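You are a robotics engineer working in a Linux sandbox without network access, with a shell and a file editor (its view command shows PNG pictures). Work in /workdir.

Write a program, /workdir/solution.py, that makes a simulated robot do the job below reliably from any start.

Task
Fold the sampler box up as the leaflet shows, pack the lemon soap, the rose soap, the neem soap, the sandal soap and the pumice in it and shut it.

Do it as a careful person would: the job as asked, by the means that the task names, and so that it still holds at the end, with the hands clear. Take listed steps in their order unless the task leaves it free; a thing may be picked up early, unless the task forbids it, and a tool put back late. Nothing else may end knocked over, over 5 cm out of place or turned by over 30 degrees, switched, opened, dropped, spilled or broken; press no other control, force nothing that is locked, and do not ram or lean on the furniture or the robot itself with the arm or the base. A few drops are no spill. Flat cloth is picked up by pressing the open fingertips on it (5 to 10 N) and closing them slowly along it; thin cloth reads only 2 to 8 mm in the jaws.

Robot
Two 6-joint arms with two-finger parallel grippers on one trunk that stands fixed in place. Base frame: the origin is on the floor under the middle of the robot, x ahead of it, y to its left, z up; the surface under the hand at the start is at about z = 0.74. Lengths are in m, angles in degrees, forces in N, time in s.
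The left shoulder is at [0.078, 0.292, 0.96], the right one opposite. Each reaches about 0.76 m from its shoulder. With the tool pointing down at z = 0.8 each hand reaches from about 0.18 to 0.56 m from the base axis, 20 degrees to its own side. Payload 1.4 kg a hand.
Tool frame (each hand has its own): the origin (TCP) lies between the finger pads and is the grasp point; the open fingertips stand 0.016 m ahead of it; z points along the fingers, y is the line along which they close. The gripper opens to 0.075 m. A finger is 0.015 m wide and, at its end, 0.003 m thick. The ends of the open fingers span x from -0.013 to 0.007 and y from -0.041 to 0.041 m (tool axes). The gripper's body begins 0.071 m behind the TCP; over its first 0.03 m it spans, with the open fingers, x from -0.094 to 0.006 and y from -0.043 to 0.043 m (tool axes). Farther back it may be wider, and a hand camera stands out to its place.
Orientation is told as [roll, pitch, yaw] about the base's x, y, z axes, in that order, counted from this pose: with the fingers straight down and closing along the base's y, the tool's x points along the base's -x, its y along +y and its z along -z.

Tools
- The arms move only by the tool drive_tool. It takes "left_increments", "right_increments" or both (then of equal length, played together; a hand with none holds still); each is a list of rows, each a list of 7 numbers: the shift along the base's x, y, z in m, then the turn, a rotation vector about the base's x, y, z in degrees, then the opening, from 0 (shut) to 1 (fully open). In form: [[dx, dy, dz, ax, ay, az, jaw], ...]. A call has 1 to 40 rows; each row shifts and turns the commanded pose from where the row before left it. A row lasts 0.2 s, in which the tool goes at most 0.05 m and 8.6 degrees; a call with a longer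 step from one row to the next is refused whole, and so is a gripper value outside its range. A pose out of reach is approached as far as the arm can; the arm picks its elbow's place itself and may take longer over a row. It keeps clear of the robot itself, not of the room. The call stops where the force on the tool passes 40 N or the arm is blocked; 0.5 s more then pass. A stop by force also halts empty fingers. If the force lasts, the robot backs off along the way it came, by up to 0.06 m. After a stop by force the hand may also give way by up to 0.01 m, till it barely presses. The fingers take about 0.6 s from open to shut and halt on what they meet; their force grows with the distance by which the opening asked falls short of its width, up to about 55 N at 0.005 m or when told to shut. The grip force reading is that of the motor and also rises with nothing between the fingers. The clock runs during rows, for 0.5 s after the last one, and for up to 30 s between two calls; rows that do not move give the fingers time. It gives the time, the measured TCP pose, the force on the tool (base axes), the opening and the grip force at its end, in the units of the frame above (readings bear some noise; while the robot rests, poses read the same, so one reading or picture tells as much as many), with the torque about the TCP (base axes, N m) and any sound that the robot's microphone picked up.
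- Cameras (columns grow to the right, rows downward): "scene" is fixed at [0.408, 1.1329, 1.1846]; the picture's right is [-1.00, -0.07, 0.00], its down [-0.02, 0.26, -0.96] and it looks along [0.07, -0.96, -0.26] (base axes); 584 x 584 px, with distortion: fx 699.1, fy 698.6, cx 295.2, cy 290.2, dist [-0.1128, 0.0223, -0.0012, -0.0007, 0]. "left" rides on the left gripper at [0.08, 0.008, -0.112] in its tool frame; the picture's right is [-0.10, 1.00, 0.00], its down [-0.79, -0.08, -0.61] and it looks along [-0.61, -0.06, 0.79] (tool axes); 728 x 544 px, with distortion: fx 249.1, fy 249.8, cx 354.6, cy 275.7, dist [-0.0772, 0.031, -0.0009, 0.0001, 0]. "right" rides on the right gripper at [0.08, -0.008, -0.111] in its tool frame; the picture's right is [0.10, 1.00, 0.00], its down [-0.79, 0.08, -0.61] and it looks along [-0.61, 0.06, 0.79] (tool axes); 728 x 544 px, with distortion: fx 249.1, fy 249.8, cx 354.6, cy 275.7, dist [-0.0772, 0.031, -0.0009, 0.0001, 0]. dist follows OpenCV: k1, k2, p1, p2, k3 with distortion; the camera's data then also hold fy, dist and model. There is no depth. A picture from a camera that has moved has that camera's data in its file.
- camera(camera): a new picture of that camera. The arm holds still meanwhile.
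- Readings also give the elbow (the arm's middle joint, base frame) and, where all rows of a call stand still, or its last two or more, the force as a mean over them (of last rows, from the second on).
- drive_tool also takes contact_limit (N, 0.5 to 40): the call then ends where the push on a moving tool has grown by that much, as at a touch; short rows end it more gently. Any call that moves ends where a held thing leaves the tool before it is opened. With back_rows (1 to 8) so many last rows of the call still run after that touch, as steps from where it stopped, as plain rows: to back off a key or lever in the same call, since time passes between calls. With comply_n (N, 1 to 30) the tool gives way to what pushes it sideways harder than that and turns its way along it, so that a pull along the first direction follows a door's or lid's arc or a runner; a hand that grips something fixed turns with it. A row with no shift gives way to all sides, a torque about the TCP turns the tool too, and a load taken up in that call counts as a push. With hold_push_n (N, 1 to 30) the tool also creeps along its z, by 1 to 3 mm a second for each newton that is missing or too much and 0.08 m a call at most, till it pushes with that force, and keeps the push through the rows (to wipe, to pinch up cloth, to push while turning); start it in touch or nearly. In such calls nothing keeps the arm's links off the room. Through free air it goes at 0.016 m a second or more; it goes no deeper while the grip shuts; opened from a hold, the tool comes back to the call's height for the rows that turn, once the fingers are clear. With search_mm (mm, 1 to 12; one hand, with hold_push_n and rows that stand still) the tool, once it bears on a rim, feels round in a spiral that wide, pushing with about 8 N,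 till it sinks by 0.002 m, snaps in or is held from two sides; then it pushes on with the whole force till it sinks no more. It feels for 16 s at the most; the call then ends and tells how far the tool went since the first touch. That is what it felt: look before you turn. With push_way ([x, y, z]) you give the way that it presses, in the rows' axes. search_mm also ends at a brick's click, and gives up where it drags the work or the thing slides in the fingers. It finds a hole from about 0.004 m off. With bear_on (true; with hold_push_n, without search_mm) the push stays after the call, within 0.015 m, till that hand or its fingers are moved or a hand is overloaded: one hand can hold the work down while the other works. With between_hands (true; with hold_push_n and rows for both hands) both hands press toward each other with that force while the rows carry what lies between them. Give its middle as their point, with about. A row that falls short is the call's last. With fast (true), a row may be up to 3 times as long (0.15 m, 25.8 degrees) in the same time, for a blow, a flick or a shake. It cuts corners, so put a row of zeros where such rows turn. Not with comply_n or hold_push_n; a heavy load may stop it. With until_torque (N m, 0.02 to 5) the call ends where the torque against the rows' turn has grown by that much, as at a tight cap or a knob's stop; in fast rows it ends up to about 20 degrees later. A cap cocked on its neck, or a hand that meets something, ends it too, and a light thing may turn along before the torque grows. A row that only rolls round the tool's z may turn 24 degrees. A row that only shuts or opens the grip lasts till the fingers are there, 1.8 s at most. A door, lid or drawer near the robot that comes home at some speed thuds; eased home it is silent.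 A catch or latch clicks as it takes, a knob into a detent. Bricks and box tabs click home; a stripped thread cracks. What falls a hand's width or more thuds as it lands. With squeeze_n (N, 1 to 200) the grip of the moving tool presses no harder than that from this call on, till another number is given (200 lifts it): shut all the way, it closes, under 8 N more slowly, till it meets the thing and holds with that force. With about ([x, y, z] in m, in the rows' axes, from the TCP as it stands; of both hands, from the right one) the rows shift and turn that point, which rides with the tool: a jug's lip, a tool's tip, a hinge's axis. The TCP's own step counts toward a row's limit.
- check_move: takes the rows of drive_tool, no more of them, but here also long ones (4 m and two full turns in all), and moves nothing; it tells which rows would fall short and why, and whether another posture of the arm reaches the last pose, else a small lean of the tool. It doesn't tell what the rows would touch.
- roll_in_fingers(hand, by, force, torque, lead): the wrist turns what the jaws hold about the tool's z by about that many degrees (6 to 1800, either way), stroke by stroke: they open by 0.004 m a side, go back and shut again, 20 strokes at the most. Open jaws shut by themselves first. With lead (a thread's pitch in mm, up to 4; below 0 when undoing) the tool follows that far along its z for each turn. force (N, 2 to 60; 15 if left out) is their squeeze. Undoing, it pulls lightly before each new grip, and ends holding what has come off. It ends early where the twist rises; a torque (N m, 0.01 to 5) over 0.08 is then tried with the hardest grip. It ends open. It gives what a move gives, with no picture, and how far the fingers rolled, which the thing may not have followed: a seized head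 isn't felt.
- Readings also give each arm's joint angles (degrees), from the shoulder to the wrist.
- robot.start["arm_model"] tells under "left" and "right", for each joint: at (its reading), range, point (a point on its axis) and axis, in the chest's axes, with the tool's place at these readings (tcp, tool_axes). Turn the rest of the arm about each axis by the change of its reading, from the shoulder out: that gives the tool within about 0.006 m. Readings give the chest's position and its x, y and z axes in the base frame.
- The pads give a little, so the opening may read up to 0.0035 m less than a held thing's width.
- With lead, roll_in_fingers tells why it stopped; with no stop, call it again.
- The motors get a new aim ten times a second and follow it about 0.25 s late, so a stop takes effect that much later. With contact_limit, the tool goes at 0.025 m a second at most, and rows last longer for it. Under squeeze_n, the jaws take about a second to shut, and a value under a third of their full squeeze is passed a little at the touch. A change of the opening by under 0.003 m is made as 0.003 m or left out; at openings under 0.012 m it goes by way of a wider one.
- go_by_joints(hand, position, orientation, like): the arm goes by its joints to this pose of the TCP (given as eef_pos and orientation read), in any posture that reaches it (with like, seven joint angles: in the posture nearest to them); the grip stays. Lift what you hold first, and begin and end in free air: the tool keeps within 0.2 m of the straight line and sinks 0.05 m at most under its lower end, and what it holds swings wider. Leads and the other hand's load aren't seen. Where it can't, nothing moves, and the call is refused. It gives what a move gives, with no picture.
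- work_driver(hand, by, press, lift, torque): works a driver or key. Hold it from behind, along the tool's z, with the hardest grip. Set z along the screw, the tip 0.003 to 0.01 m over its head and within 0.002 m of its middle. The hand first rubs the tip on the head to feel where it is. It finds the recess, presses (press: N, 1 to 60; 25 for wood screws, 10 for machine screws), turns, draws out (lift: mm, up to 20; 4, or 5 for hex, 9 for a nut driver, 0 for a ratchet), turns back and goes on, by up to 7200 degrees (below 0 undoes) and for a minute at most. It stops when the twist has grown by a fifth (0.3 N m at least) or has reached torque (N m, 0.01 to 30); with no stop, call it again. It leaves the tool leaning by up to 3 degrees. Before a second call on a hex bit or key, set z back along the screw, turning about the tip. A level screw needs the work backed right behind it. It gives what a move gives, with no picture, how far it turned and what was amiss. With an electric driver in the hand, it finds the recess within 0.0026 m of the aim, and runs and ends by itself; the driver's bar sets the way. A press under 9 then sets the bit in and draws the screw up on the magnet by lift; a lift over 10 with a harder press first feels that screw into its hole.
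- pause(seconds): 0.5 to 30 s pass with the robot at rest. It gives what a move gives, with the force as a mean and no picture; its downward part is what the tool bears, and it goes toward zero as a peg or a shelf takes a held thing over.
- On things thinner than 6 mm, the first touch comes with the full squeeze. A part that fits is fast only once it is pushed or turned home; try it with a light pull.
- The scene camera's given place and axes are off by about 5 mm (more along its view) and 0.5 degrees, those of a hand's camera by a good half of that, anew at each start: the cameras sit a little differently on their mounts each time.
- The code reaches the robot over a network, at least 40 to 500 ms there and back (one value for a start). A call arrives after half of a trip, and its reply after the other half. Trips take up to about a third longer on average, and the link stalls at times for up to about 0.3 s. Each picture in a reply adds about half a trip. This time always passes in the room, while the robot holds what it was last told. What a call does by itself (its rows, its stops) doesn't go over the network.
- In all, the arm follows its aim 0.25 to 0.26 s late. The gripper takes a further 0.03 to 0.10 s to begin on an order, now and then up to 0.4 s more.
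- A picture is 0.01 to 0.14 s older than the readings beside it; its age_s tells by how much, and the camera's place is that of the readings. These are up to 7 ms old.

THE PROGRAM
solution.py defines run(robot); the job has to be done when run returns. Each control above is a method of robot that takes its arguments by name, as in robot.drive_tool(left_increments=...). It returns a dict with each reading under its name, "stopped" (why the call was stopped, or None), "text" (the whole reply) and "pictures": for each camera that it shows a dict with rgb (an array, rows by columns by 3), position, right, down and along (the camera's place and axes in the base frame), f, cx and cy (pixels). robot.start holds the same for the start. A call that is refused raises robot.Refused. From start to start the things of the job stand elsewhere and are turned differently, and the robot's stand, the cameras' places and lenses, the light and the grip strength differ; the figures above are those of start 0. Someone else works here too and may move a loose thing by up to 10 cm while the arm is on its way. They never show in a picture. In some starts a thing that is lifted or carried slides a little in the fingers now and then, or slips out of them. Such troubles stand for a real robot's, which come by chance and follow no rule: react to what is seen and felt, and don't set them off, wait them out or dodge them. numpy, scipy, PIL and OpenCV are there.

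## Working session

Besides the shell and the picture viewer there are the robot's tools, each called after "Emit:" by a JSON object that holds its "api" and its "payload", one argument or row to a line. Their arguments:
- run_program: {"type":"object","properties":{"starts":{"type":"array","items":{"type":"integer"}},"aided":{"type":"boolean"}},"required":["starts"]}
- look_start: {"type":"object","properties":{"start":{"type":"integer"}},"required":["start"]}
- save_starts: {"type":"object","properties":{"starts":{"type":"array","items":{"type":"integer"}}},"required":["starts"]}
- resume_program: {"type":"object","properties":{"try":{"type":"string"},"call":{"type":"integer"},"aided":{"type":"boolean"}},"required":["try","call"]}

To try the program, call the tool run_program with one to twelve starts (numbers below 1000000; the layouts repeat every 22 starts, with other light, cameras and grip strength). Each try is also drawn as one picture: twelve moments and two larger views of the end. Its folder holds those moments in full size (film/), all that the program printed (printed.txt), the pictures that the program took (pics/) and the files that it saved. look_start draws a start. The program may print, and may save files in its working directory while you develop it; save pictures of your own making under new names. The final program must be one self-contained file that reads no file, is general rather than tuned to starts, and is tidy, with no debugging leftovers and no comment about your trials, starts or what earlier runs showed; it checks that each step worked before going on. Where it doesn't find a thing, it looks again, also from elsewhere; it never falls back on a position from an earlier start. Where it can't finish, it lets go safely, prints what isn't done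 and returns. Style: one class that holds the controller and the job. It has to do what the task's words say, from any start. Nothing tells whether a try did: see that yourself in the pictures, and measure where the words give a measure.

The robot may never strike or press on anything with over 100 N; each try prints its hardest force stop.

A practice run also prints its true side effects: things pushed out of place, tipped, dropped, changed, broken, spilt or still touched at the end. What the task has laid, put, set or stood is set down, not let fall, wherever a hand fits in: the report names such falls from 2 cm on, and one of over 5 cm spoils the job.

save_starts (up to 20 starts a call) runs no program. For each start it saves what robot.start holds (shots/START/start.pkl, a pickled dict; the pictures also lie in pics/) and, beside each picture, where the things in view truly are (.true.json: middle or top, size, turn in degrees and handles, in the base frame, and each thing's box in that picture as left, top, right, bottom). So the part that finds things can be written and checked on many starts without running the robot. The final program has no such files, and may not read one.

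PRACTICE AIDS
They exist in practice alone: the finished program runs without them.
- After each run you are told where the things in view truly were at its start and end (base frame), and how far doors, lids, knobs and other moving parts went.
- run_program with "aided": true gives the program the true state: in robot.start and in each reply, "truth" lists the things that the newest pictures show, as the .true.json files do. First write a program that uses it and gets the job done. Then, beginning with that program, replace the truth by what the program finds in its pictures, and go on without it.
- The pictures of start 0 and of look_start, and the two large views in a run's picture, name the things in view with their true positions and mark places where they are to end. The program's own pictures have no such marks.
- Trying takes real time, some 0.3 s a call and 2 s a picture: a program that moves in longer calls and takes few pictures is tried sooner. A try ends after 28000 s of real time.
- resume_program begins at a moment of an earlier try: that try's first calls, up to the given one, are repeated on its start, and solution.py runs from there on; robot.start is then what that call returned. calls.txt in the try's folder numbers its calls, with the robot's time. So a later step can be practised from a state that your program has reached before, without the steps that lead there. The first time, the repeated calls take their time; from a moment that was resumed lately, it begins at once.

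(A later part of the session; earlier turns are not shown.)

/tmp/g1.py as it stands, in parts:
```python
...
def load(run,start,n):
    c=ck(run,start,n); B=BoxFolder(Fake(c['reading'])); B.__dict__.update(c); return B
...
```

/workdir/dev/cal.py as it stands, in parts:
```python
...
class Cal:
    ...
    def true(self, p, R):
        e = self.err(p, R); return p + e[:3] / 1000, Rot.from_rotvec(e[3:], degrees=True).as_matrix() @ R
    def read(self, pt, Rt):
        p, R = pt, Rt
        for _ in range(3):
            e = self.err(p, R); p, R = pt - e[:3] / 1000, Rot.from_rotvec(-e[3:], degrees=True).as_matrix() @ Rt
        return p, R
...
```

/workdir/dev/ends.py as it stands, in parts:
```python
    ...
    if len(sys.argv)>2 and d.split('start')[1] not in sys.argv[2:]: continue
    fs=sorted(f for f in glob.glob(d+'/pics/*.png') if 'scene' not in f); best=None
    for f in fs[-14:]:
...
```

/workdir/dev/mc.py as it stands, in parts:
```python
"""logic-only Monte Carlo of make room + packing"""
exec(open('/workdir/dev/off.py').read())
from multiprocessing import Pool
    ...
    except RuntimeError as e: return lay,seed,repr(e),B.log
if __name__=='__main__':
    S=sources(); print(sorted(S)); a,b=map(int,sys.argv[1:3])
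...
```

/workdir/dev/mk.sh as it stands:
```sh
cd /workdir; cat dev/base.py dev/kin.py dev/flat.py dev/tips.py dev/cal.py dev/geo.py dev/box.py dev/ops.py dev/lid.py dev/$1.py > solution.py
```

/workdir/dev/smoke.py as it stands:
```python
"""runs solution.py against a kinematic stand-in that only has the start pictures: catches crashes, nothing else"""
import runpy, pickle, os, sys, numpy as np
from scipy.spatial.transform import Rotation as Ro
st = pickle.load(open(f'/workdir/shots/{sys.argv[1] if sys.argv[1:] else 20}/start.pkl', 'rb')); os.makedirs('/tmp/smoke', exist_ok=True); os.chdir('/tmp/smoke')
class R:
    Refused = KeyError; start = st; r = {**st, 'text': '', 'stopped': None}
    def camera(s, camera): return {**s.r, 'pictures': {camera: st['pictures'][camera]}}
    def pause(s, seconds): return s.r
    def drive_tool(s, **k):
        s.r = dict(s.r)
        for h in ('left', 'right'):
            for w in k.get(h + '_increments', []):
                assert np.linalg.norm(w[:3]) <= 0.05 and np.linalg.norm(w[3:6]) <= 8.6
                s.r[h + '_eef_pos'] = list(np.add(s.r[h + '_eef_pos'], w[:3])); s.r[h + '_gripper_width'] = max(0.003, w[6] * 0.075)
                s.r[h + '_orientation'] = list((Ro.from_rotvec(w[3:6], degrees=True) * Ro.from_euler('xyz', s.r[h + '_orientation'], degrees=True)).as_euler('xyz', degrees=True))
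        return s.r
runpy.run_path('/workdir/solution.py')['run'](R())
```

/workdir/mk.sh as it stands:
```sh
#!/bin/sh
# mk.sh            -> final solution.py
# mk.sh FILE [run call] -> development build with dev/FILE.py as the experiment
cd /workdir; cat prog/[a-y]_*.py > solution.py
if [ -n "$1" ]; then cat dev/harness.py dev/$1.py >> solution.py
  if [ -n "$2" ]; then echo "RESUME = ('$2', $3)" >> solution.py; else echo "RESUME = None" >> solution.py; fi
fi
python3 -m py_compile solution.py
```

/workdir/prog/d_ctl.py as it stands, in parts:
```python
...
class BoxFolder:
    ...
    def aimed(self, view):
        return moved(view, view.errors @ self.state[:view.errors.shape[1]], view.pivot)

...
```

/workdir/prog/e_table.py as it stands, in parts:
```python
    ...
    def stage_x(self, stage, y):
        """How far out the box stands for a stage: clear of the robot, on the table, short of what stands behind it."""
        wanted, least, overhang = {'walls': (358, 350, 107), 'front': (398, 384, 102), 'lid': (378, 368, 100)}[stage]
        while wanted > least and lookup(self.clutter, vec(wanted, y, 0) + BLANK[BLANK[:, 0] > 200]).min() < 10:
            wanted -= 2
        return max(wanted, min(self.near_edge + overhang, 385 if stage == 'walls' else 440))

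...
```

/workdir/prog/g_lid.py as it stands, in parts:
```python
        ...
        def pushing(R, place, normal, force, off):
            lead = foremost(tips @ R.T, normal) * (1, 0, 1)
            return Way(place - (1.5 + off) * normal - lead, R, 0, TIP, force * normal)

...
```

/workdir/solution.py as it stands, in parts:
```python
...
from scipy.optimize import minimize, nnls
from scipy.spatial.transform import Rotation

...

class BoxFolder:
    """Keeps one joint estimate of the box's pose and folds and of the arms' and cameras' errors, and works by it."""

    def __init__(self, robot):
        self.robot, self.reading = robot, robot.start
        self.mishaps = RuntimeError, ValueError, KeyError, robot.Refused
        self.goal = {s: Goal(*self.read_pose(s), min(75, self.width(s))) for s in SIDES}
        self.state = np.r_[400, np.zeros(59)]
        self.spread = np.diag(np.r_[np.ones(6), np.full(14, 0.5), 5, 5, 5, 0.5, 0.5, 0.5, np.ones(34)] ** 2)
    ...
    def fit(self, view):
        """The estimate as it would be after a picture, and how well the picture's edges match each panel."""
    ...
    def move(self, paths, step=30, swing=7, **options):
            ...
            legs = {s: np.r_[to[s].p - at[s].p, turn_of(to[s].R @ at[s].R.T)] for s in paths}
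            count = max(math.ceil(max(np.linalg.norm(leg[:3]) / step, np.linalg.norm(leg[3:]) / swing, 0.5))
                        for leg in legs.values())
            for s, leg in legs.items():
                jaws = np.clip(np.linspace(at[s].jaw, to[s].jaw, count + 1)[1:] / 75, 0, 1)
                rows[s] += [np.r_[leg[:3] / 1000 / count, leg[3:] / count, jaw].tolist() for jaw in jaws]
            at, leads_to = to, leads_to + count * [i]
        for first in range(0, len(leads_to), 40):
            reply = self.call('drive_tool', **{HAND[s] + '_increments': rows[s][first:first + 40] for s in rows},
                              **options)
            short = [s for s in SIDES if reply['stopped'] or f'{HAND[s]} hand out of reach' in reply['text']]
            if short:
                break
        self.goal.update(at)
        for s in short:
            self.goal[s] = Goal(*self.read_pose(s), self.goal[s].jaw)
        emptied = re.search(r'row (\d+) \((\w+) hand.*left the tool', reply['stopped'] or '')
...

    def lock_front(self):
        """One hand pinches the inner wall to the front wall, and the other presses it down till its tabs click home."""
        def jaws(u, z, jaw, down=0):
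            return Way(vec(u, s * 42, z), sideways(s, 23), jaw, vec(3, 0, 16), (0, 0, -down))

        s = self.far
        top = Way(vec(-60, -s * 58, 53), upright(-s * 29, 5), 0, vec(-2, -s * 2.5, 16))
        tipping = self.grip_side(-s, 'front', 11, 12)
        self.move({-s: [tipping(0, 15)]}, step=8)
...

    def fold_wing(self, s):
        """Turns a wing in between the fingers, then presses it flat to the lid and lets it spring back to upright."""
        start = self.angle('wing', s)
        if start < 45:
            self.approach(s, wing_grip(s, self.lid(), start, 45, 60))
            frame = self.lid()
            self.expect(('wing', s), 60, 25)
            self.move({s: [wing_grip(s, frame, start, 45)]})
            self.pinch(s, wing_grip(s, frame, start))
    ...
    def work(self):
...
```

View /workdir/v/a.png

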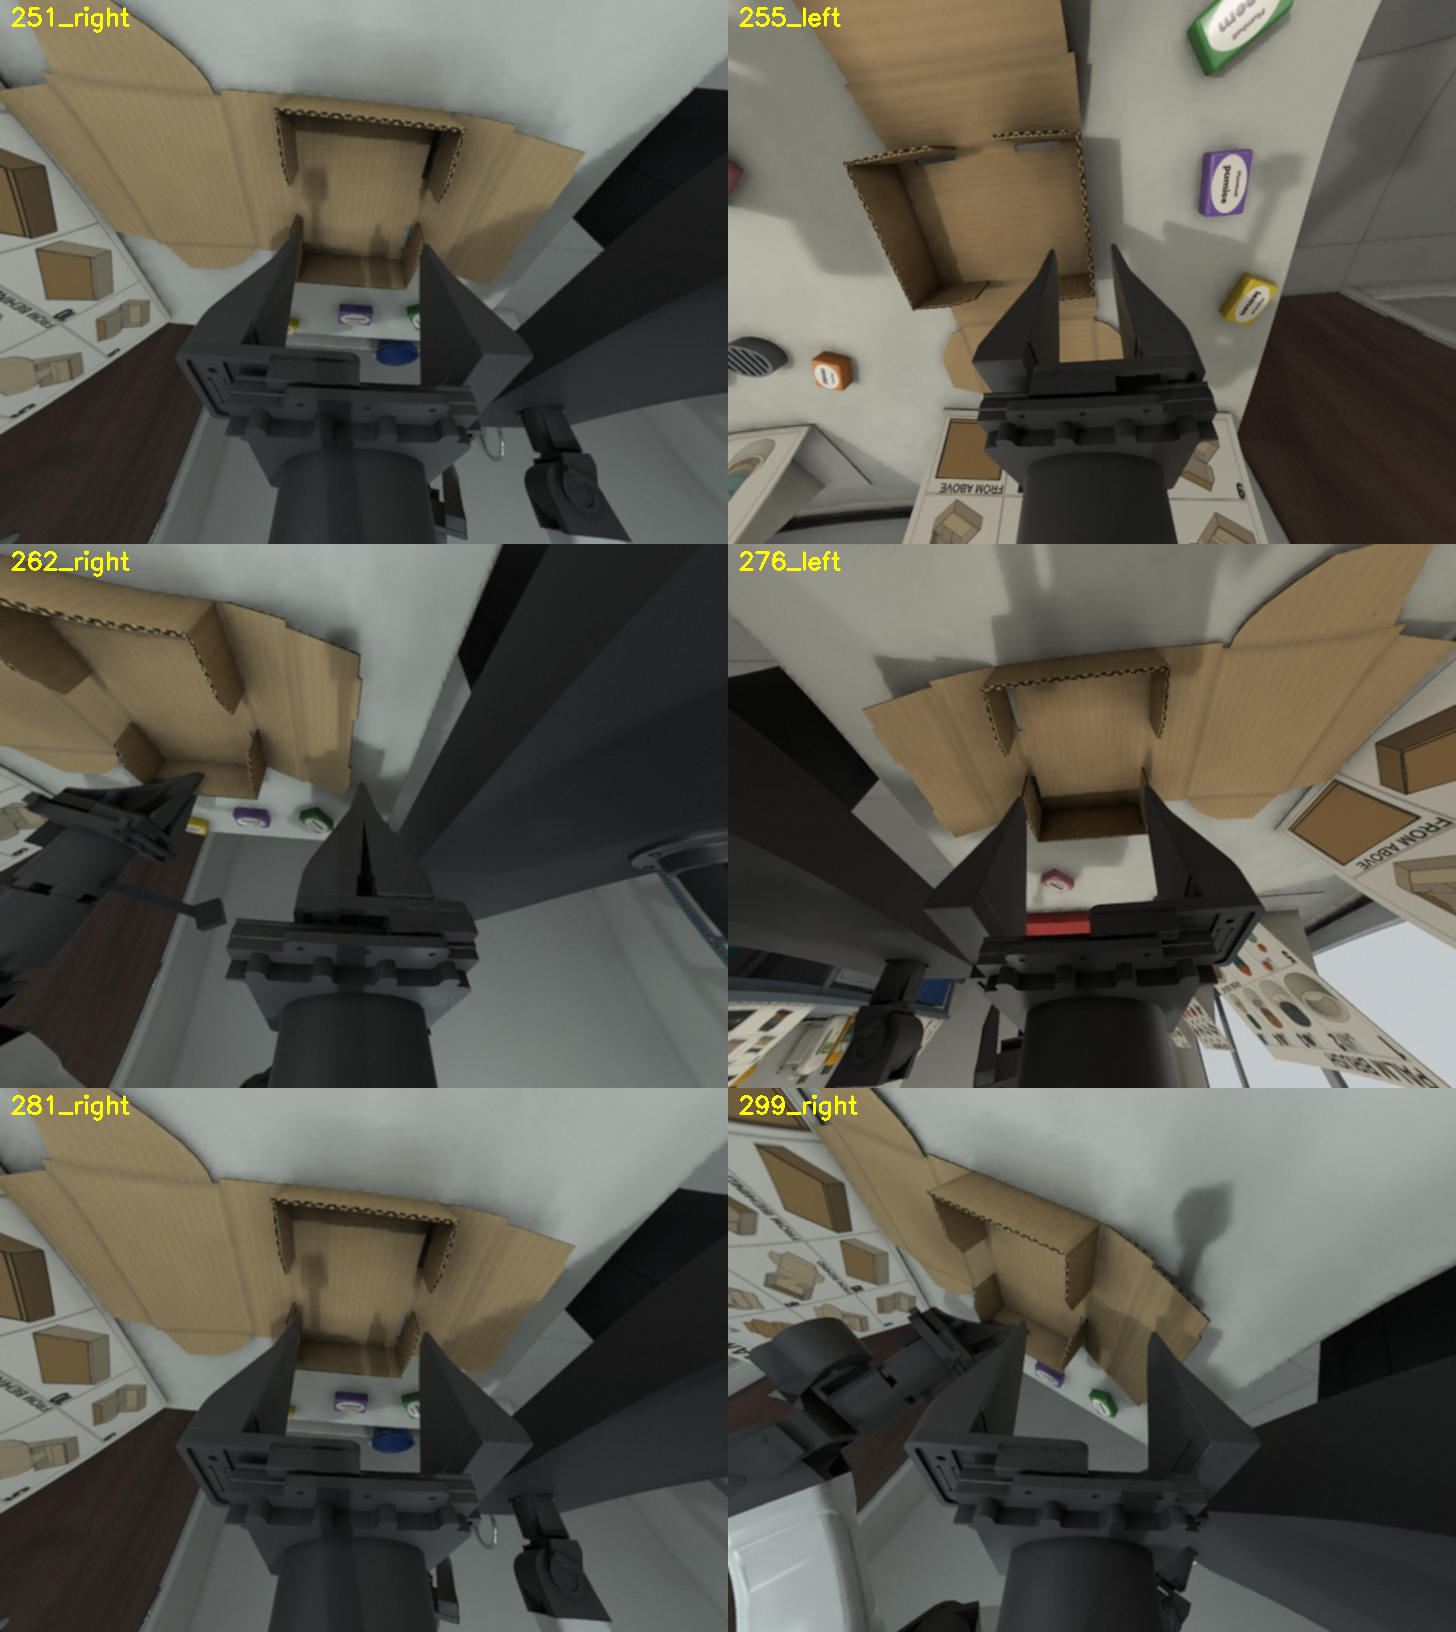

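```bash
cd /workdir && cat runs/126_start181/pics/262_right.json | tr -d ' \n' | cut -c1-700; echo; grep -n "def make_view" -A22 prog/b_see.py; python3 - <<'EOF'
import pickle
st=pickle.load(open('/workdir/shots/20/start.pkl','rb')); print(st.keys()); print({k:(v if k!='rgb' else 0) for k,v in st['pictures']['left'].items()})
EOF
```

```text
{"position":[0.2361,-0.1397,0.942],"right":[-0.9933,-0.0962,-0.063],"down":[-0.1023,0.4885,0.8665],"along":[-0.0525,0.8672,-0.4952],"f":249.1,"cx":354.6,"cy":275.7,"fy":249.8,"dist":[-0.0772,0.031,-0.0009,0.0001,0],"model":"radial","age_s":0.072}

3:def make_view(picture):
4-    """A picture with its camera, white-balanced, and maps of card colour and of thin dark lines."""
5-    rgb = cv2.GaussianBlur(np.asarray(picture['rgb'], np.float32), (0, 0), 0.6)
6-    some = rgb[::4, ::4].reshape(-1, 3)
7-    some = some[(some.mean(1) > 35) & (some.max(1) < 245)]
8-    some /= some.mean(1, keepdims=True)
9-    tint = some[:, 0] - some[:, 2]
10-    rgb /= np.median(some[np.abs(tint - np.sort(tint)[len(tint) // 4]) < 0.12], 0)
11-    red, green, blue = cv2.split(rgb)
12-    total = red + green + blue + 20
13-    warm, leafy = (red - blue) / total, (green - (red + blue) / 2) / total
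14-    card = np.clip(warm / 0.125, 0, 1) * np.clip((0.33 - warm) / 0.05, 0, 1)
15-    card *= np.clip((0.06 - np.abs(leafy - 0.008)) / 0.025, 0, 1)
16-    light = np.log(total)
17-    dark = cv2.morphologyEx(light, cv2.MORPH_BLACKHAT, np.ones((9, 9))) * (cv2.blur(card, (7, 7)) > 0.6)
18-    return SimpleNamespace(
19-        eye=np.array(picture['position']) * 1000 - TABLE,
20-        axes=np.array([picture['right'], picture['down'], picture['along']], float).T,
21-        focal=vec(picture['f'], picture.get('fy', picture['f'])), centre=vec(picture['cx'], picture['cy']),
22-        lens=np.array(picture.get('dist', np.zeros(5)), float), grey=total / 3, warm=warm, leafy=leafy,
23-        card=card, dark=dark, screen=np.full(total.shape, np.inf, np.float32))
24-
25-
dict_keys(['stopped', 'text', 'clock', 'left_eef_pos', 'left_orientation', 'left_wrist_force', 'left_ft_torque', 'left_gripper_width', 'left_grip_force', 'left_joint angles', 'left_elbow', 'right_eef_pos', 'right_orientation', 'right_wrist_force', 'right_ft_torque', 'right_gripper_width', 'right_grip_force', 'right_joint angles', 'right_elbow', 'chest position', 'chest axes', 'pictures', 'arm_model'])
{'position': array([0.1891, 0.0576, 1.0655]), 'right': array([ 0.0999,  0.995 , -0.0088]), 'down': array([ 0.7863, -0.0735,  0.6134]), 'along': array([ 0.6096, -0.0682, -0.7897]), 'f': 249.1, 'cx': 354.6, 'cy': 275.7, 'fy': 249.8, 'dist': array([-0.0772,  0.031 , -0.0009,  0.0001,  0.    ]), 'model': 'radial', 'age_s': 0.032, 'rgb': 0}
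```

Emit:
{"api": "save_starts", "payload": {
  "starts": [181]
}}

```text
shots/181: start.pkl, pics/000_scene.true.json, pics/000_right.true.json, pics/000_left.true.json
```

```bash
cd /workdir && grep -n "def pick" -A34 prog/e_table.py; grep -n "width(" prog/e_table.py
```

```text
210:    def pick(self, grip):
211-        """Looks at the soap from close by, takes it and lifts it a little. False if it isn't where it was seen."""
212-        s, name, soap = grip.s, grip.name, self.soaps[grip.name]
213-        self.missed[name, s] += 1
214-        self.park(-s, soap.place)
215-        self.travel(s, shifted(self.at_soap(grip, soap.place, grip.yaw), z=58)._replace(jaw=75))
216-        seen = self.spot(s, name)
217-        if not seen:
218-            del self.soaps[name]
219-        if not seen or np.linalg.norm(seen.place - soap.place) > 20 or abs(wrap(seen.yaw - soap.yaw, 180)) > 20:
220-            self.missed[name, s] -= 1
221-            return False
222-        way = self.at_soap(grip, seen.place, grip.yaw + wrap(seen.yaw - soap.yaw, 180))
223-        self.move({s: [shifted(way, z=26), shifted(way, z=22)]})
224-        self.move({s: [way]}, step=10)
225-        self.move({s: [way._replace(jaw=0)]}, squeeze_n=18)
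226-        if abs(self.width(s) - (way.jaw - 17.5)) > 5:
227-            raise RuntimeError(f'the fingers missed the {name}')
228-        self.held[s], self.missed[name, s] = name, 0
229-        self.rise(s, 32)
230-        return True
231-
232-    def check_hold(self, s):
233-        if self.width(s) < 12:
234-            name = self.held.pop(s)
235-            del self.soaps[name]
236-            raise RuntimeError(f'the {name} has slipped out')
237-
238-    def put(self, grip, way, in_box=False):
239-        """Carries the soap to a way point, sets it down and looks whether it lies there."""
240-        s, shut = grip.s, way._replace(jaw=0)
241-        self.check_hold(s)
242-        self.travel(s, shifted(shut, z=62 if in_box else 32))
243-        if in_box:
244-            if not (self.look(s) or self.look(0)):
226:        if abs(self.width(s) - (way.jaw - 17.5)) > 5:
233:        if self.width(s) < 12:
```

```bash
cd /workdir && cat > dev/replay.py <<'EOF'
"""replays an unaided try's pictures through its solution.py with a kinematic stand-in. replay(run, start, upto, hook)"""
import pickle, glob, json, sys, os, types
def replay(run, start, upto=999, hook=None, src=None, widths=None, frm=0):
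    d = f'/workdir/runs/{run}_start{start}'; G = {}; exec(open(src or d + '/solution.py').read(), G); np, cv2, Ro = G['np'], G['cv2'], G['Rotation']
    st = pickle.load(open(f'/workdir/shots/{start}/start.pkl', 'rb')); pics = [f for f in sorted(glob.glob(d + '/pics/*.png')) if '/000_' not in f]
    AB = ['', 'F', 'T', 'I', 'B', 'L', 'P', 'sl', 'fl', 'bl', 'wl', 'sr', 'fr', 'br', 'wr']; W = {'pinch': 2, 'lock_front': 8.6, 'fold_wing': 6, **(widths or {})}
    def tool(r, h): return np.array(r[h + '_eef_pos']), Ro.from_euler('xyz', r[h + '_orientation'], degrees=True).as_matrix()
    def cam(p): return np.array(p['position']), Ro.from_matrix(np.array([p['right'], p['down'], p['along']]).T).as_matrix()
    class Stop(BaseException): pass
    class R:
        class Refused(Exception): pass
        start = st; r = {**st, 'text': '', 'stopped': None}; least = {'left': 0, 'right': 0}
        def camera(s, camera):
            f = pics.pop(0); s.f = os.path.basename(f)[:-4]
            if int(s.f[:3]) > upto: raise Stop
            if camera not in f: print('DIVERGED at', s.f, camera); raise Stop
            p = {**json.load(open(f[:-4] + '.json')), 'rgb': cv2.imread(f)[..., ::-1]}; s.rgb = p['rgb']
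            if camera != 'scene':
                (t, T), (c, C), (c2, C2) = tool(st, camera), cam(st['pictures'][camera]), cam(p); M = C2 @ C.T
                B.reading = {**s.r, camera + '_eef_pos': c2 + M @ (t - c), camera + '_orientation': Ro.from_matrix(M @ T).as_euler('xyz', degrees=True)}
            return {**s.r, 'text': '', 'pictures': {camera: p}}
        def pause(s, seconds): return s.r
        def drive_tool(s, **k):
            s.r = dict(s.r); f = sys._getframe(3); who = f.f_code.co_name; s.r['text'] = 'heard: click click' * (who == 'lock_front' and k.get('squeeze_n') == 8)
            for h in ('left', 'right'):
                for w in k.get(h + '_increments', []):
                    s.least[h] = 0 if w[6] > 0 else max(s.least[h], f.f_locals['way'].jaw - 17.5 if who == 'pick' else W.get(who, 0))
                    s.r[h + '_eef_pos'] = list(np.add(s.r[h + '_eef_pos'], w[:3])); s.r[h + '_gripper_width'] = max(s.least[h] / 1000, w[6] * 0.075)
                    s.r[h + '_orientation'] = list((Ro.from_rotvec(w[3:6], degrees=True) * Ro.from_euler('xyz', s.r[h + '_orientation'], degrees=True)).as_euler('xyz', degrees=True))
            return s.r
    class D(G['BoxFolder']):
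        def look(self, s):
            before = self.state.copy(), self.spread.copy(); v = super().look(s)
            if int(self.robot.f[:3]) >= frm:
                print(self.robot.f, sys._getframe(2).f_code.co_name, f'{v.fit.hits.sum():.0f}/{v.fit.shown.sum():.0f}' if v else 'LOST', self.state[:6].round(1), *[f"{a}{self.state[5 + k]:.0f}±{self.spread[5 + k, 5 + k] ** .5:.1f}" for k, a in enumerate(AB) if a and abs(self.state[5 + k]) > 1.5], v and f'FTI {v.fit.hits[1:4].round()}/{v.fit.shown[1:4].round()}')
            if hook: hook(self, v, G, before)
            return v
    B = D(R())
    try: B.work()
    except Stop: pass
    return B, G
if __name__ == '__main__': replay(*sys.argv[1:3], int(sys.argv[4]), frm=int(sys.argv[3]), widths=eval(sys.argv[5]) if sys.argv[5:] else None)
EOF
python3 dev/replay.py 126 181 230 330 "{'lock_front':0}"
```

```text
Trouble while trying to fold the left side up: the finger slid off the edge
DIVERGED at 096_left right
```

```bash
cd /workdir && python3 - <<'EOF'
s=open('dev/replay.py').read()
s=s.replace("        def look(self, s):\n","        def pushing(self, s, goal, *a): return goal\n        def look(self, s):\n")
open('dev/replay.py','w').write(s)
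EOF
python3 dev/replay.py 126 181 200 330 "{'lock_front':0}"
```

```text
206_left fold_ear 289/299 [3.581e+02 1.210e+01 0.000e+00 2.000e-01 0.000e+00 5.000e-01] sl88±0.6 fl90±45.0 bl88±0.4 sr91±0.3 fr-33±0.2 br92±0.5 FTI [12.  0. 37.]/[12.  0. 37.]
209_right fold_ear 284/307 [ 3.583e+02  1.140e+01 -0.000e+00  2.000e-01  1.000e-01  3.000e-01] sl89±0.5 fl88±1.0 bl88±0.4 sr91±0.3 fr-33±0.2 br92±0.4 FTI [ 1.  0. 33.]/[ 1.  0. 34.]
213_left hold_down 298/314 [ 3.585e+02  1.120e+01 -0.000e+00  2.000e-01  1.000e-01  2.000e-01] sl89±0.5 fl88±1.0 bl88±0.4 sr91±0.2 fr-33±0.2 br92±0.4 FTI [19.  0. 25.]/[19.  0. 25.]
219_right fold_ear 175/190 [ 3.577e+02  1.060e+01 -0.000e+00 -1.000e-01  1.000e-01 -2.000e-01] sl89±0.4 fl86±0.5 bl88±0.4 sr91±0.2 fr-33±0.2 br92±0.4 FTI [18.  0. 28.]/[19.  0. 35.]
233_right fold_ear 275/284 [ 3.573e+02  1.350e+01 -1.000e-01  1.000e-01  1.000e-01 -1.600e+00] sl90±0.4 fl87±0.4 bl88±0.4 sr87±0.6 fr90±45.0 br92±0.4 FTI [11.  0. 33.]/[11.  0. 35.]
236_left fold_ear 299/309 [ 3.569e+02  1.400e+01 -1.000e-01  1.000e-01  1.000e-01 -1.500e+00] sl89±0.3 fl86±0.4 bl88±0.3 sr88±0.5 fr86±0.7 br92±0.3 FTI [13.  0. 37.]/[13.  0. 37.]
240_left grip_side 242/253 [ 3.566e+02  1.400e+01 -1.000e-01  1.000e-01  1.000e-01 -1.500e+00] sl90±0.3 fl86±0.4 bl88±0.3 sr88±0.4 fr87±0.4 br92±0.3 FTI [20.  0. 20.]/[21.  0. 28.]
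251_right crease_wall 236/281 [ 3.94e+02  1.38e+01 -2.20e+00  1.00e-01 -2.60e+00  1.00e-01] F33±1.2 sl90±0.3 fl86±0.3 bl88±0.3 sr88±0.3 fr86±0.3 br92±0.3 FTI [ 4.  0. 12.]/[11.  0. 27.]
255_left grip_side 200/238 [ 3.945e+02  1.270e+01 -2.300e+00 -1.000e-01 -2.300e+00  3.000e-01] F32±1.1 sl90±0.2 fl86±0.3 bl88±0.3 sr88±0.3 fr86±0.3 br92±0.3 FTI [9. 0. 0.]/[19.  0. 12.]
262_right roll_front 159/196 [ 3.933e+02  1.140e+01 -1.000e-01  0.000e+00 -1.200e+00 -1.000e-01] F24±0.4 sl90±0.2 fl86±0.3 bl88±0.3 sr88±0.3 fr87±0.3 br92±0.3 FTI [19.  0. 36.]/[21.  0. 36.]
Trouble while trying to lock the front wall: the inner wall has not come down
276_left achieve 221/250 [ 3.933e+02  9.400e+00 -1.200e+00  1.000e-01 -2.500e+00  1.100e+00] F55±20.0 T45±20.0 I35±28.0 sl90±0.2 fl86±0.3 bl88±0.3 sr88±0.3 fr87±0.2 br92±0.3 FTI [0. 0. 0.]/[0. 0. 0.]
281_right achieve 233/257 [ 3.944e+02  1.070e+01 -2.400e+00  1.000e-01 -2.500e+00  8.000e-01] F20±3.1 T45±20.0 I35±28.0 sl90±0.2 fl86±0.3 bl88±0.3 sr88±0.3 fr87±0.2 br92±0.3 FTI [9. 0. 0.]/[11.  0.  0.]
284_left achieve 210/235 [ 3.948e+02  9.600e+00 -2.300e+00 -2.000e-01 -2.400e+00  9.000e-01] F24±1.2 T45±20.0 I35±28.0 P4±1.0 sl90±0.2 fl86±0.3 bl88±0.3 sr88±0.3 fr87±0.2 br92±0.2 FTI [17.  0.  0.]/[19.  0.  0.]
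287_right achieve 196/233 [395.1  10.1  -2.4   0.   -2.3   0.8] F25±0.9 T45±20.0 I35±28.0 P4±0.8 sl90±0.2 fl86±0.3 bl88±0.3 sr88±0.2 fr87±0.2 br92±0.2 FTI [16.  0.  0.]/[18.  0.  0.]
292_left grip_side 191/229 [395.2  10.   -2.3  -0.   -2.3   0.8] F25±0.8 T45±20.0 I35±28.0 P4±0.8 sl90±0.2 fl86±0.2 bl88±0.3 sr88±0.2 fr87±0.2 br92±0.2 FTI [8. 0. 0.]/[19.  0.  0.]
299_right roll_front 198/221 [ 3.969e+02  1.430e+01 -2.000e-01  5.000e-01 -1.100e+00 -3.000e-01] F25±0.7 T45±20.0 I35±28.0 P4±0.6 sl90±0.2 fl86±0.2 bl88±0.3 sr88±0.2 fr87±0.2 br92±0.2 FTI [13.  0.  0.]/[15.  0.  0.]
Trouble while trying to lock the front wall: the inner wall has not come down
313_left achieve 221/247 [ 3.972e+02  1.150e+01 -9.000e-01 -3.000e-01 -2.000e+00  1.300e+00] F55±20.0 T45±20.0 I35±28.0 P4±0.5 sl90±0.2 fl86±0.2 bl88±0.3 sr88±0.2 fr87±0.2 br92±0.2 FTI [0. 0. 0.]/[0. 0. 0.]
317_right achieve 196/233 [ 3.969e+02  1.190e+01 -1.600e+00 -1.000e-01 -2.200e+00  1.100e+00] F55±20.0 T45±20.0 I35±28.0 P3±0.5 sl90±0.2 fl86±0.2 bl88±0.3 sr88±0.2 fr87±0.2 br92±0.2 FTI [0. 0. 0.]/[0. 0. 0.]
321_left achieve 194/232 [ 3.97e+02  1.18e+01 -1.80e+00 -2.00e-01 -2.20e+00  1.20e+00] F13±1.3 T45±20.0 I35±28.0 P4±0.4 sl90±0.2 fl86±0.2 bl88±0.3 sr88±0.2 fr87±0.2 br92±0.2 FTI [16.  0.  0.]/[19.  0.  0.]
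325_right achieve 179/233 [ 3.969e+02  1.200e+01 -1.900e+00 -1.000e-01 -2.200e+00  1.100e+00] F13±0.9 T45±20.0 I35±28.0 P4±0.4 sl90±0.2 fl86±0.2 bl88±0.3 sr88±0.2 fr87±0.2 br92±0.2 FTI [16.  0.  0.]/[19.  0.  0.]
329_left grip_side 199/224 [ 3.969e+02  1.190e+01 -1.800e+00 -1.000e-01 -2.100e+00  1.100e+00] F14±0.8 T45±20.0 I35±28.0 P4±0.4 sl90±0.2 fl86±0.2 bl88±0.3 sr88±0.2 fr87±0.2 br92±0.2 FTI [11.  0.  0.]/[20.  0.  0.]
```

```bash
cd /workdir && sed -i "s/    st = pickle.load(open(f'\/workdir\/shots/    np.set_printoptions(suppress=True, linewidth=200); st = pickle.load(open(f'\/workdir\/shots/" dev/replay.py && cat >> dev/replay.py <<'EOF'
def overlay(B, view, G, k=1):
    np, cv2 = G['np'], G['cv2']; im = cv2.resize(np.ascontiguousarray(B.robot.rgb[..., ::-1]), None, fx=k, fy=k, interpolation=cv2.INTER_CUBIC)
    e = G['seen_edges'](B.aimed(view), B.state, np.ones(len(G['EDGES'].panel), bool))
    for p, o in zip(e.pixel, e.outline): cv2.circle(im, tuple(np.round(((p + 0.5) * k - 0.5) * 16).astype(int)), 20, (0, 0, 255) if o else (0, 255, 0), -1, cv2.LINE_AA, 4)
    return cv2.putText(im, B.robot.f, (10, 25), 0, 0.8, (0, 255, 255), 2)
EOF
cat > /tmp/r.py <<'EOF'
import sys; sys.path.insert(0,'/workdir/dev')
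from replay import *
import cv2, numpy as np
ims=[]
def hook(B,v,G,before):
    if B.robot.f[:3] in ('251','262','276','287'): ims.append(overlay(B,v,G,1.4)[:460])
B,G=replay(126,181,290,hook,widths={'lock_front':0},frm=999)
print(B.near_edge,B.work_y,[B.stage_x(k,B.work_y) for k in ('walls','front','lid')], [(x,G['lookup'](B.clutter,np.array([[x,y,0.] for y in (-60,15,90)])).round()) for x in (640,660,680,700)])
cv2.imwrite('/workdir/v/a.png',np.vstack([np.hstack(ims[:2]),np.hstack(ims[2:])]))
EOF
python3 /tmp/r.py; python3 -c "
import json
for t in json.load(open('/workdir/shots/181/pics/000_scene.true.json')):
    t=t if isinstance(t,dict) else {}
    if 'leaf' in t.get('name','') or 'sheet' in t.get('name',''): print(t)"
```

```text
Trouble while trying to lock the front wall: the inner wall has not come down
163.84132641088547 15.0 [358, 396, 378] [(640, array([34., 36., 42.], dtype=float32)), (660, array([20., 16., 23.], dtype=float32)), (680, array([0., 0., 4.], dtype=float32)), (700, array([ 0., 20.,  4.], dtype=float32))]
```

View /workdir/v/a.png

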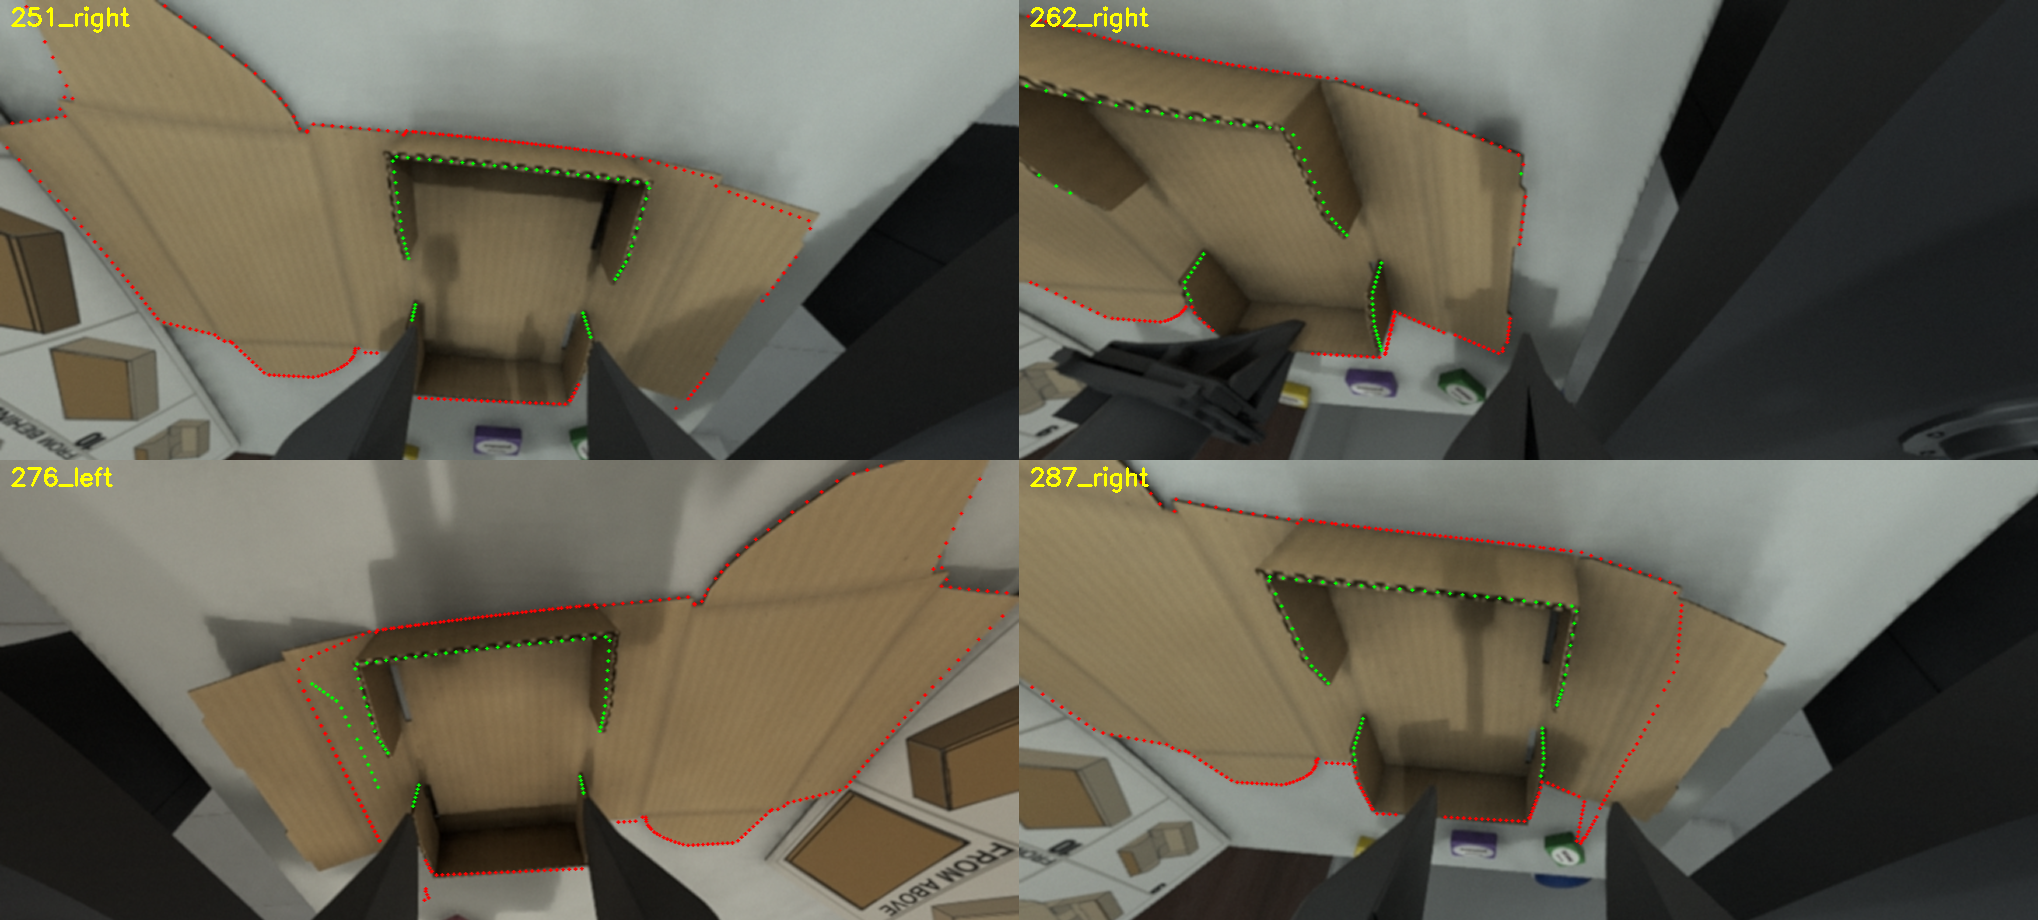

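```bash
cd /workdir; for f in runs/09[2-9]_start*/log.txt runs/1[012][0-9]_start*/log.txt; do a=$(grep -a -E '(<roll_front|<crease_front|<crease_wall).* LOOK' $f | grep -a -o -E ' F[-0-9]+[^ ]*( T[^ ]*)?( I[^ ]*)?( B[^ ]*)?' | tr '\n' '|'); n=$(grep -a MAP $f | head -1 | awk '{print $5}'); [ -n "$a" ] && echo -n "${f:5:3}/${f:14:3} n$n$a; "; done; echo; grep -n "^def track" -A62 prog/b_see.py
```

```text
092/0/l n258 F22| F22| F50 T56(45?) I24(35?)|; 092/14/ n254 F22| F22|; 092/21/ n316 F18| F18|; 093/13/ n205 F21| F21|; 093/15/ n161 F21| F21|; 093/21/ n316 F21| F21| F50 T55(45?) I40(35?)|; 093/22/ n258 F22| F22|; 093/4/l n263 F22| F22|; 093/6/l n157 F21| F21|; 097/11/ n167 F21(25)| F21|; 097/2/l n160 F20 B2| F20 B2|; 097/21/ n316 F21| F21|; 097/3/l n258 F21| F21|; 097/5/l n159 F21(27)| F21|; 097/7/l n216 F21| F21|; 097/8/l n254 F21| F21|; 097/9/l n211 F21| F20|; 101/10/ n207 F21| F21|; 101/12/ n261 F21| F21|; 101/16/ n216 F20| F20|; 101/17/ n260 F22| F22|; 101/21/ n316 F19| F19|; 101/23/ n199 F21| F21|; 101/25/ n257 F20| F20| F51 T56(45?) I42(35?)| F17 T73(66) I22(30)| F16 T77 I26(30)|; 101/27/ n158 F21| F21|; 102/25/ n F20|; 103/25/ n F20|; 104/25/ n F20| F50 T55(45?) I35(35?)|; 105/25/ n F20| F51 T55(45?) I40(35?)|; 106/18/ n169 F22| F22|; 106/19/ n212 F21| F21|; 106/20/ n160 F21 I0~(5)| F21 T1 I0(5)|; 106/24/ n159 F21(25) B2| F21 B2|; 106/33/ n156 F20(24) B2| F20 B2|; 106/43/ n312 F20| F20|; 106/44/ n257 F22| F21|; 106/47/ n262 F22| F22|; 107/26/ n257 F22| F22|; 107/30/ n258 F22| F22|; 107/35/ n204 F20| F20|; 107/36/ n251 F22| F22|; 116/154 n259 F22| F22|; 116/155 n202 F21| F21|; 116/161 n211 F21| F21|; 117/69/ n259 F22| F22|; 117/70/ n264 F22| F22|; 117/78/ n258 F22| F21|; 117/84/ n170 F21(26) B2| F21 B2|; 117/87/ n310 F20| F20|; 118/80/ n F22| F22|; 122/174 n157 F22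 B2| F22(25) B2| F22 B2|; 
171:def track(view, pivot, prior, spread, earlier):
172-    """Finds the box near where it is expected; earlier views help with the folds. prior: box state, camera shift."""
173-    sigma = np.r_[0, np.sqrt(np.diag(spread))[6:20]]
174-    doubtful = sigma > 4.01
175-    known = ~CARRIED[:, doubtful].any(1)[EDGES.panel]
176-    edges = seen_edges(moved(view, prior[20:], pivot), prior, known)
177-    reach = 4
178-    if len(edges.index):
179-        J = edge_gradients(edges, prior, pivot) * edges.scale[:, None]
180-        reach = int(np.clip(2.5 * np.sqrt(np.median(((J @ spread) * J).sum(1))) + 3, 5, 36))
181-    ranges = [r for r in (36, 26, 18, 12, 8, 5) if r < reach]
182-    guess = settle(view, pivot, prior, prior, spread, known, [reach] + ranges + [3])[0]
183-    aimed = moved(view, guess[20:], pivot)
184-    for k in np.flatnonzero(doubtful):
185-        if doubtful[:k][CARRIED[k, :k]].any():
186-            continue
187-        doubtful[k] = False
188-        picked = (CARRIED[:, k] & ~CARRIED[:, doubtful].any(1))[EDGES.panel]
189-        angles = prior[5 + k] + np.arange(-3 * sigma[k], 3 * sigma[k], 2.0)
190-        angles = angles[(angles > -60) & (angles < 130)]
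191-        scores = np.array([sum(edge_score(one, np.r_[guess[:5 + k], a, guess[6 + k:]], picked)
192-                               for one in [aimed] + earlier) for a in angles])
193-        scores -= 0.25 * ((angles - prior[5 + k]) / sigma[k]) ** 2
194-        best = angles[scores.argmax()]
195-        if scores.max() > 1.5 + 1.25 * scores[np.abs(angles - best) > 13].max(initial=0):
196-            guess[5 + k] = best
197-        else:
198-            doubtful[k] = True
199-    return settle(view, pivot, guess, prior, spread, ~CARRIED[:, doubtful].any(1)[EDGES.panel], (4, 3, 2))
200-
201-
202-def lid_by_silhouette(view, state):
203-    """The angles of back wall and lid at which the box best covers the card in a picture; and how sure their sum is."""
204-    step = 2 if view.focal[0] > 500 else 4
205-    card = ((2 * view.card - 1) * (view.screen > np.linalg.norm(view.eye - state[:3]) + 60))[::step, ::step]
206-    angles, covered = np.array([(back, lid) for back in range(0, 96, 5) for lid in range(0, 101, 4)]), []
207-    for pair in angles:
208-        shape = np.zeros(card.shape, np.uint8)
209-        solids = box_solids(np.r_[state[:9], pair, state[11:20]])
210-        for solid, mark in [(solid, 1) for solid in solids] + [(solids[FOLDS.index('lid')], 2)]:
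211-            cv2.fillConvexPoly(shape, cv2.convexHull((project(view, solid)[0] / step + 0.5).astype(np.int32)), mark)
212-        covered.append(card[shape > 0].sum() + np.minimum(card[shape > 1], 0).sum())
213-    weight = np.exp((np.array(covered) - max(covered)) / (0.01 * abs(max(covered)) + 3))
214-    mean = np.average(angles, 0, weight)
215-    return *mean, math.sqrt(np.average((angles - mean).sum(1) ** 2, 0, weight))
216-
217-
218-def table_grid(step):
219-    xs, ys = np.arange(0, 900, step), np.arange(-600, 600, step)
220-    return np.stack(np.broadcast_arrays(xs[:, None], ys, 0), 2).astype(float)
221-
222-
223-def from_above(view, image, grid):
224-    """A map of the picture laid on the table, and where it can be seen."""
225-    pixels, depth = project(view, grid.reshape(-1, 3))
226-    pixels, depth = pixels.reshape(*grid.shape[:2], 2), depth.reshape(grid.shape[:2])
227-    return sample(image, pixels), in_sight(view, pixels, depth)
228-
229-
230-def search_box(view, state, headings, step=4):
231-    """Looks for the box's outline all over the table. Gives the state that fits best, and how well."""
232-    grid = table_grid(step)
233-    card, seen = from_above(view, view.card, grid)
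```

```bash
cd /workdir && cat > dev/x13.py <<'EOF'
def experiment(D):
    D.work()
experiment.stop = 'crease the back'
experiment.tries = 2
EOF
sh mk.sh x13 && python3 dev/smoke.py | tail -1 | cut -c1-60
```

```text
Not done: make room; fold the left side up; fold the right s
```

Emit:
{"api": "run_program", "payload": {
  "starts": [181],
  "aided": true
}}

```text
start 181: the program ran to its end; ended at 511 s after 250 calls; force stops 0; side effects: none; picture: runs/128_start181/film.png
truly, at the start (base frame, m): sampler box middle [0.314, -0.044, 0.741], turned -85.0 degrees; lemon soap middle [0.5, 0.256, 0.749], turned -23.0 degrees; sampler box inside top [0.315, -0.044, 0.743], turned -85.0 degrees; rose soap middle [0.33, -0.234, 0.749], turned -56.0 degrees; neem soap middle [0.275, 0.207, 0.749], turned -58.0 degrees; sandal soap middle [0.569, -0.26, 0.749], turned -25.0 degrees; pumice middle [0.38, 0.165, 0.749], turned -73.0 degrees; sampler box left side middle [0.305, 0.061, 0.741], turned to -0.0 degrees (shut 90.0, open 0.0); sampler box right side middle [0.322, -0.15, 0.741], turned to -0.0 degrees (shut 90.0, open 0.0); sampler box right front ear middle [0.232, -0.158, 0.741], turned to -0.0 degrees (shut 90.0, open 0.0); sampler box left front ear middle [0.215, 0.054, 0.741], turned to -0.0 degrees (shut 90.0, open 0.0); sampler box left back ear middle [0.393, 0.069, 0.741], turned to 0.0 degrees (shut 90.0, open 0.0); sampler box right back ear middle [0.411, -0.143, 0.741], turned to 0.0 degrees (shut 90.0, open 0.0); sampler box front wall middle [0.225, -0.052, 0.741], turned to -0.0 degrees (shut 90.0, open 0.0); sampler box wall top middle [0.197, -0.054, 0.741], turned to -0.0 degrees (shut 90.0, open 0.0);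 sampler box back wall middle [0.403, -0.037, 0.741], turned to -0.0 degrees (shut 90.0, open 0.0)
truly, at the end (base frame, m): sampler box middle [0.398, 0.018, 0.742], turned -90.0 degrees; lemon soap middle [0.5, 0.256, 0.749], turned -23.0 degrees; sampler box inside top [0.4, 0.018, 0.743], turned -90.0 degrees; rose soap middle [0.33, -0.234, 0.749], turned -56.0 degrees; neem soap middle [0.275, 0.207, 0.749], turned -58.0 degrees; sandal soap middle [0.569, -0.26, 0.749], turned -25.0 degrees; pumice middle [0.381, 0.213, 0.749], turned 0.0 degrees; sampler box wall top middle [0.337, 0.017, 0.791], turned to 81.1 degrees (shut 90.0, open 0.0); sampler box right side middle [0.399, -0.064, 0.766], turned to 90.0 degrees (shut 90.0, open 0.0); sampler box inner wall middle [0.34, 0.017, 0.767], turned to 97.9 degrees (shut 90.0, open 0.0); sampler box right back ear middle [0.46, -0.036, 0.766], turned to 89.4 degrees (shut 90.0, open 0.0); sampler box front wall middle [0.333, 0.017, 0.766], turned to 89.5 degrees (shut 90.0, open 0.0); sampler box left back ear middle [0.46, 0.072, 0.766], turned to 88.3 degrees (shut 90.0, open 0.0); sampler box left side middle [0.397, 0.099, 0.766], turned to 90.7 degrees (shut 90.0, open 0.0); sampler box back wall middle [0.487, 0.018, 0.742], turned to 1.8 degrees (shut 90.0, open 0.0); sampler box lid middle [0.571, 0.019, 0.747], turned to 1.9 degrees (shut 90.0, open 0.0)
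truly, parts that move: sampler box left side turns from 90 (shut) to 0 (open) degrees: -0 at the start, -0 to 156.3 on the way, 90.7 at the end; sampler box right side turns from 90 (shut) to 0 (open) degrees: -0 at the start, -0 to 155.1 on the way, 90 at the end; sampler box right front ear turns from 90 (shut) to 0 (open) degrees: -0 at the start, -60 to 150.2 on the way, 89.6 at the end; sampler box left front ear turns from 90 (shut) to 0 (open) degrees: -0 at the start, -64.1 to 163.3 on the way, 89.6 at the end; sampler box left back ear turns from 90 (shut) to 0 (open) degrees: 0 at the start, -59 to 152.5 on the way, 88.3 at the end; sampler box right back ear turns from 90 (shut) to 0 (open) degrees: 0 at the start, -57 to 153.6 on the way, 89.4 at the end; sampler box front wall turns from 90 (shut) to 0 (open) degrees: -0 at the start, -0 to 90.5 on the way, 89.5 at the end; sampler box wall top turns from 90 (shut) to 0 (open) degrees: -0 at the start, -0 to 98.4 on the way, 81.1 at the end
```

```bash
cd /workdir; sed -n '/===== crease the front/,$p' runs/127_start181/log.txt | cut -c1-190 | sed -E 's/ (sl|sr|fl|fr|bl|br)[-0-9]+~?(\([-0-9?]+\))?//g' | head -48
```

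```text
sed: can't read runs/127_start181/log.txt: No such file or directory
```

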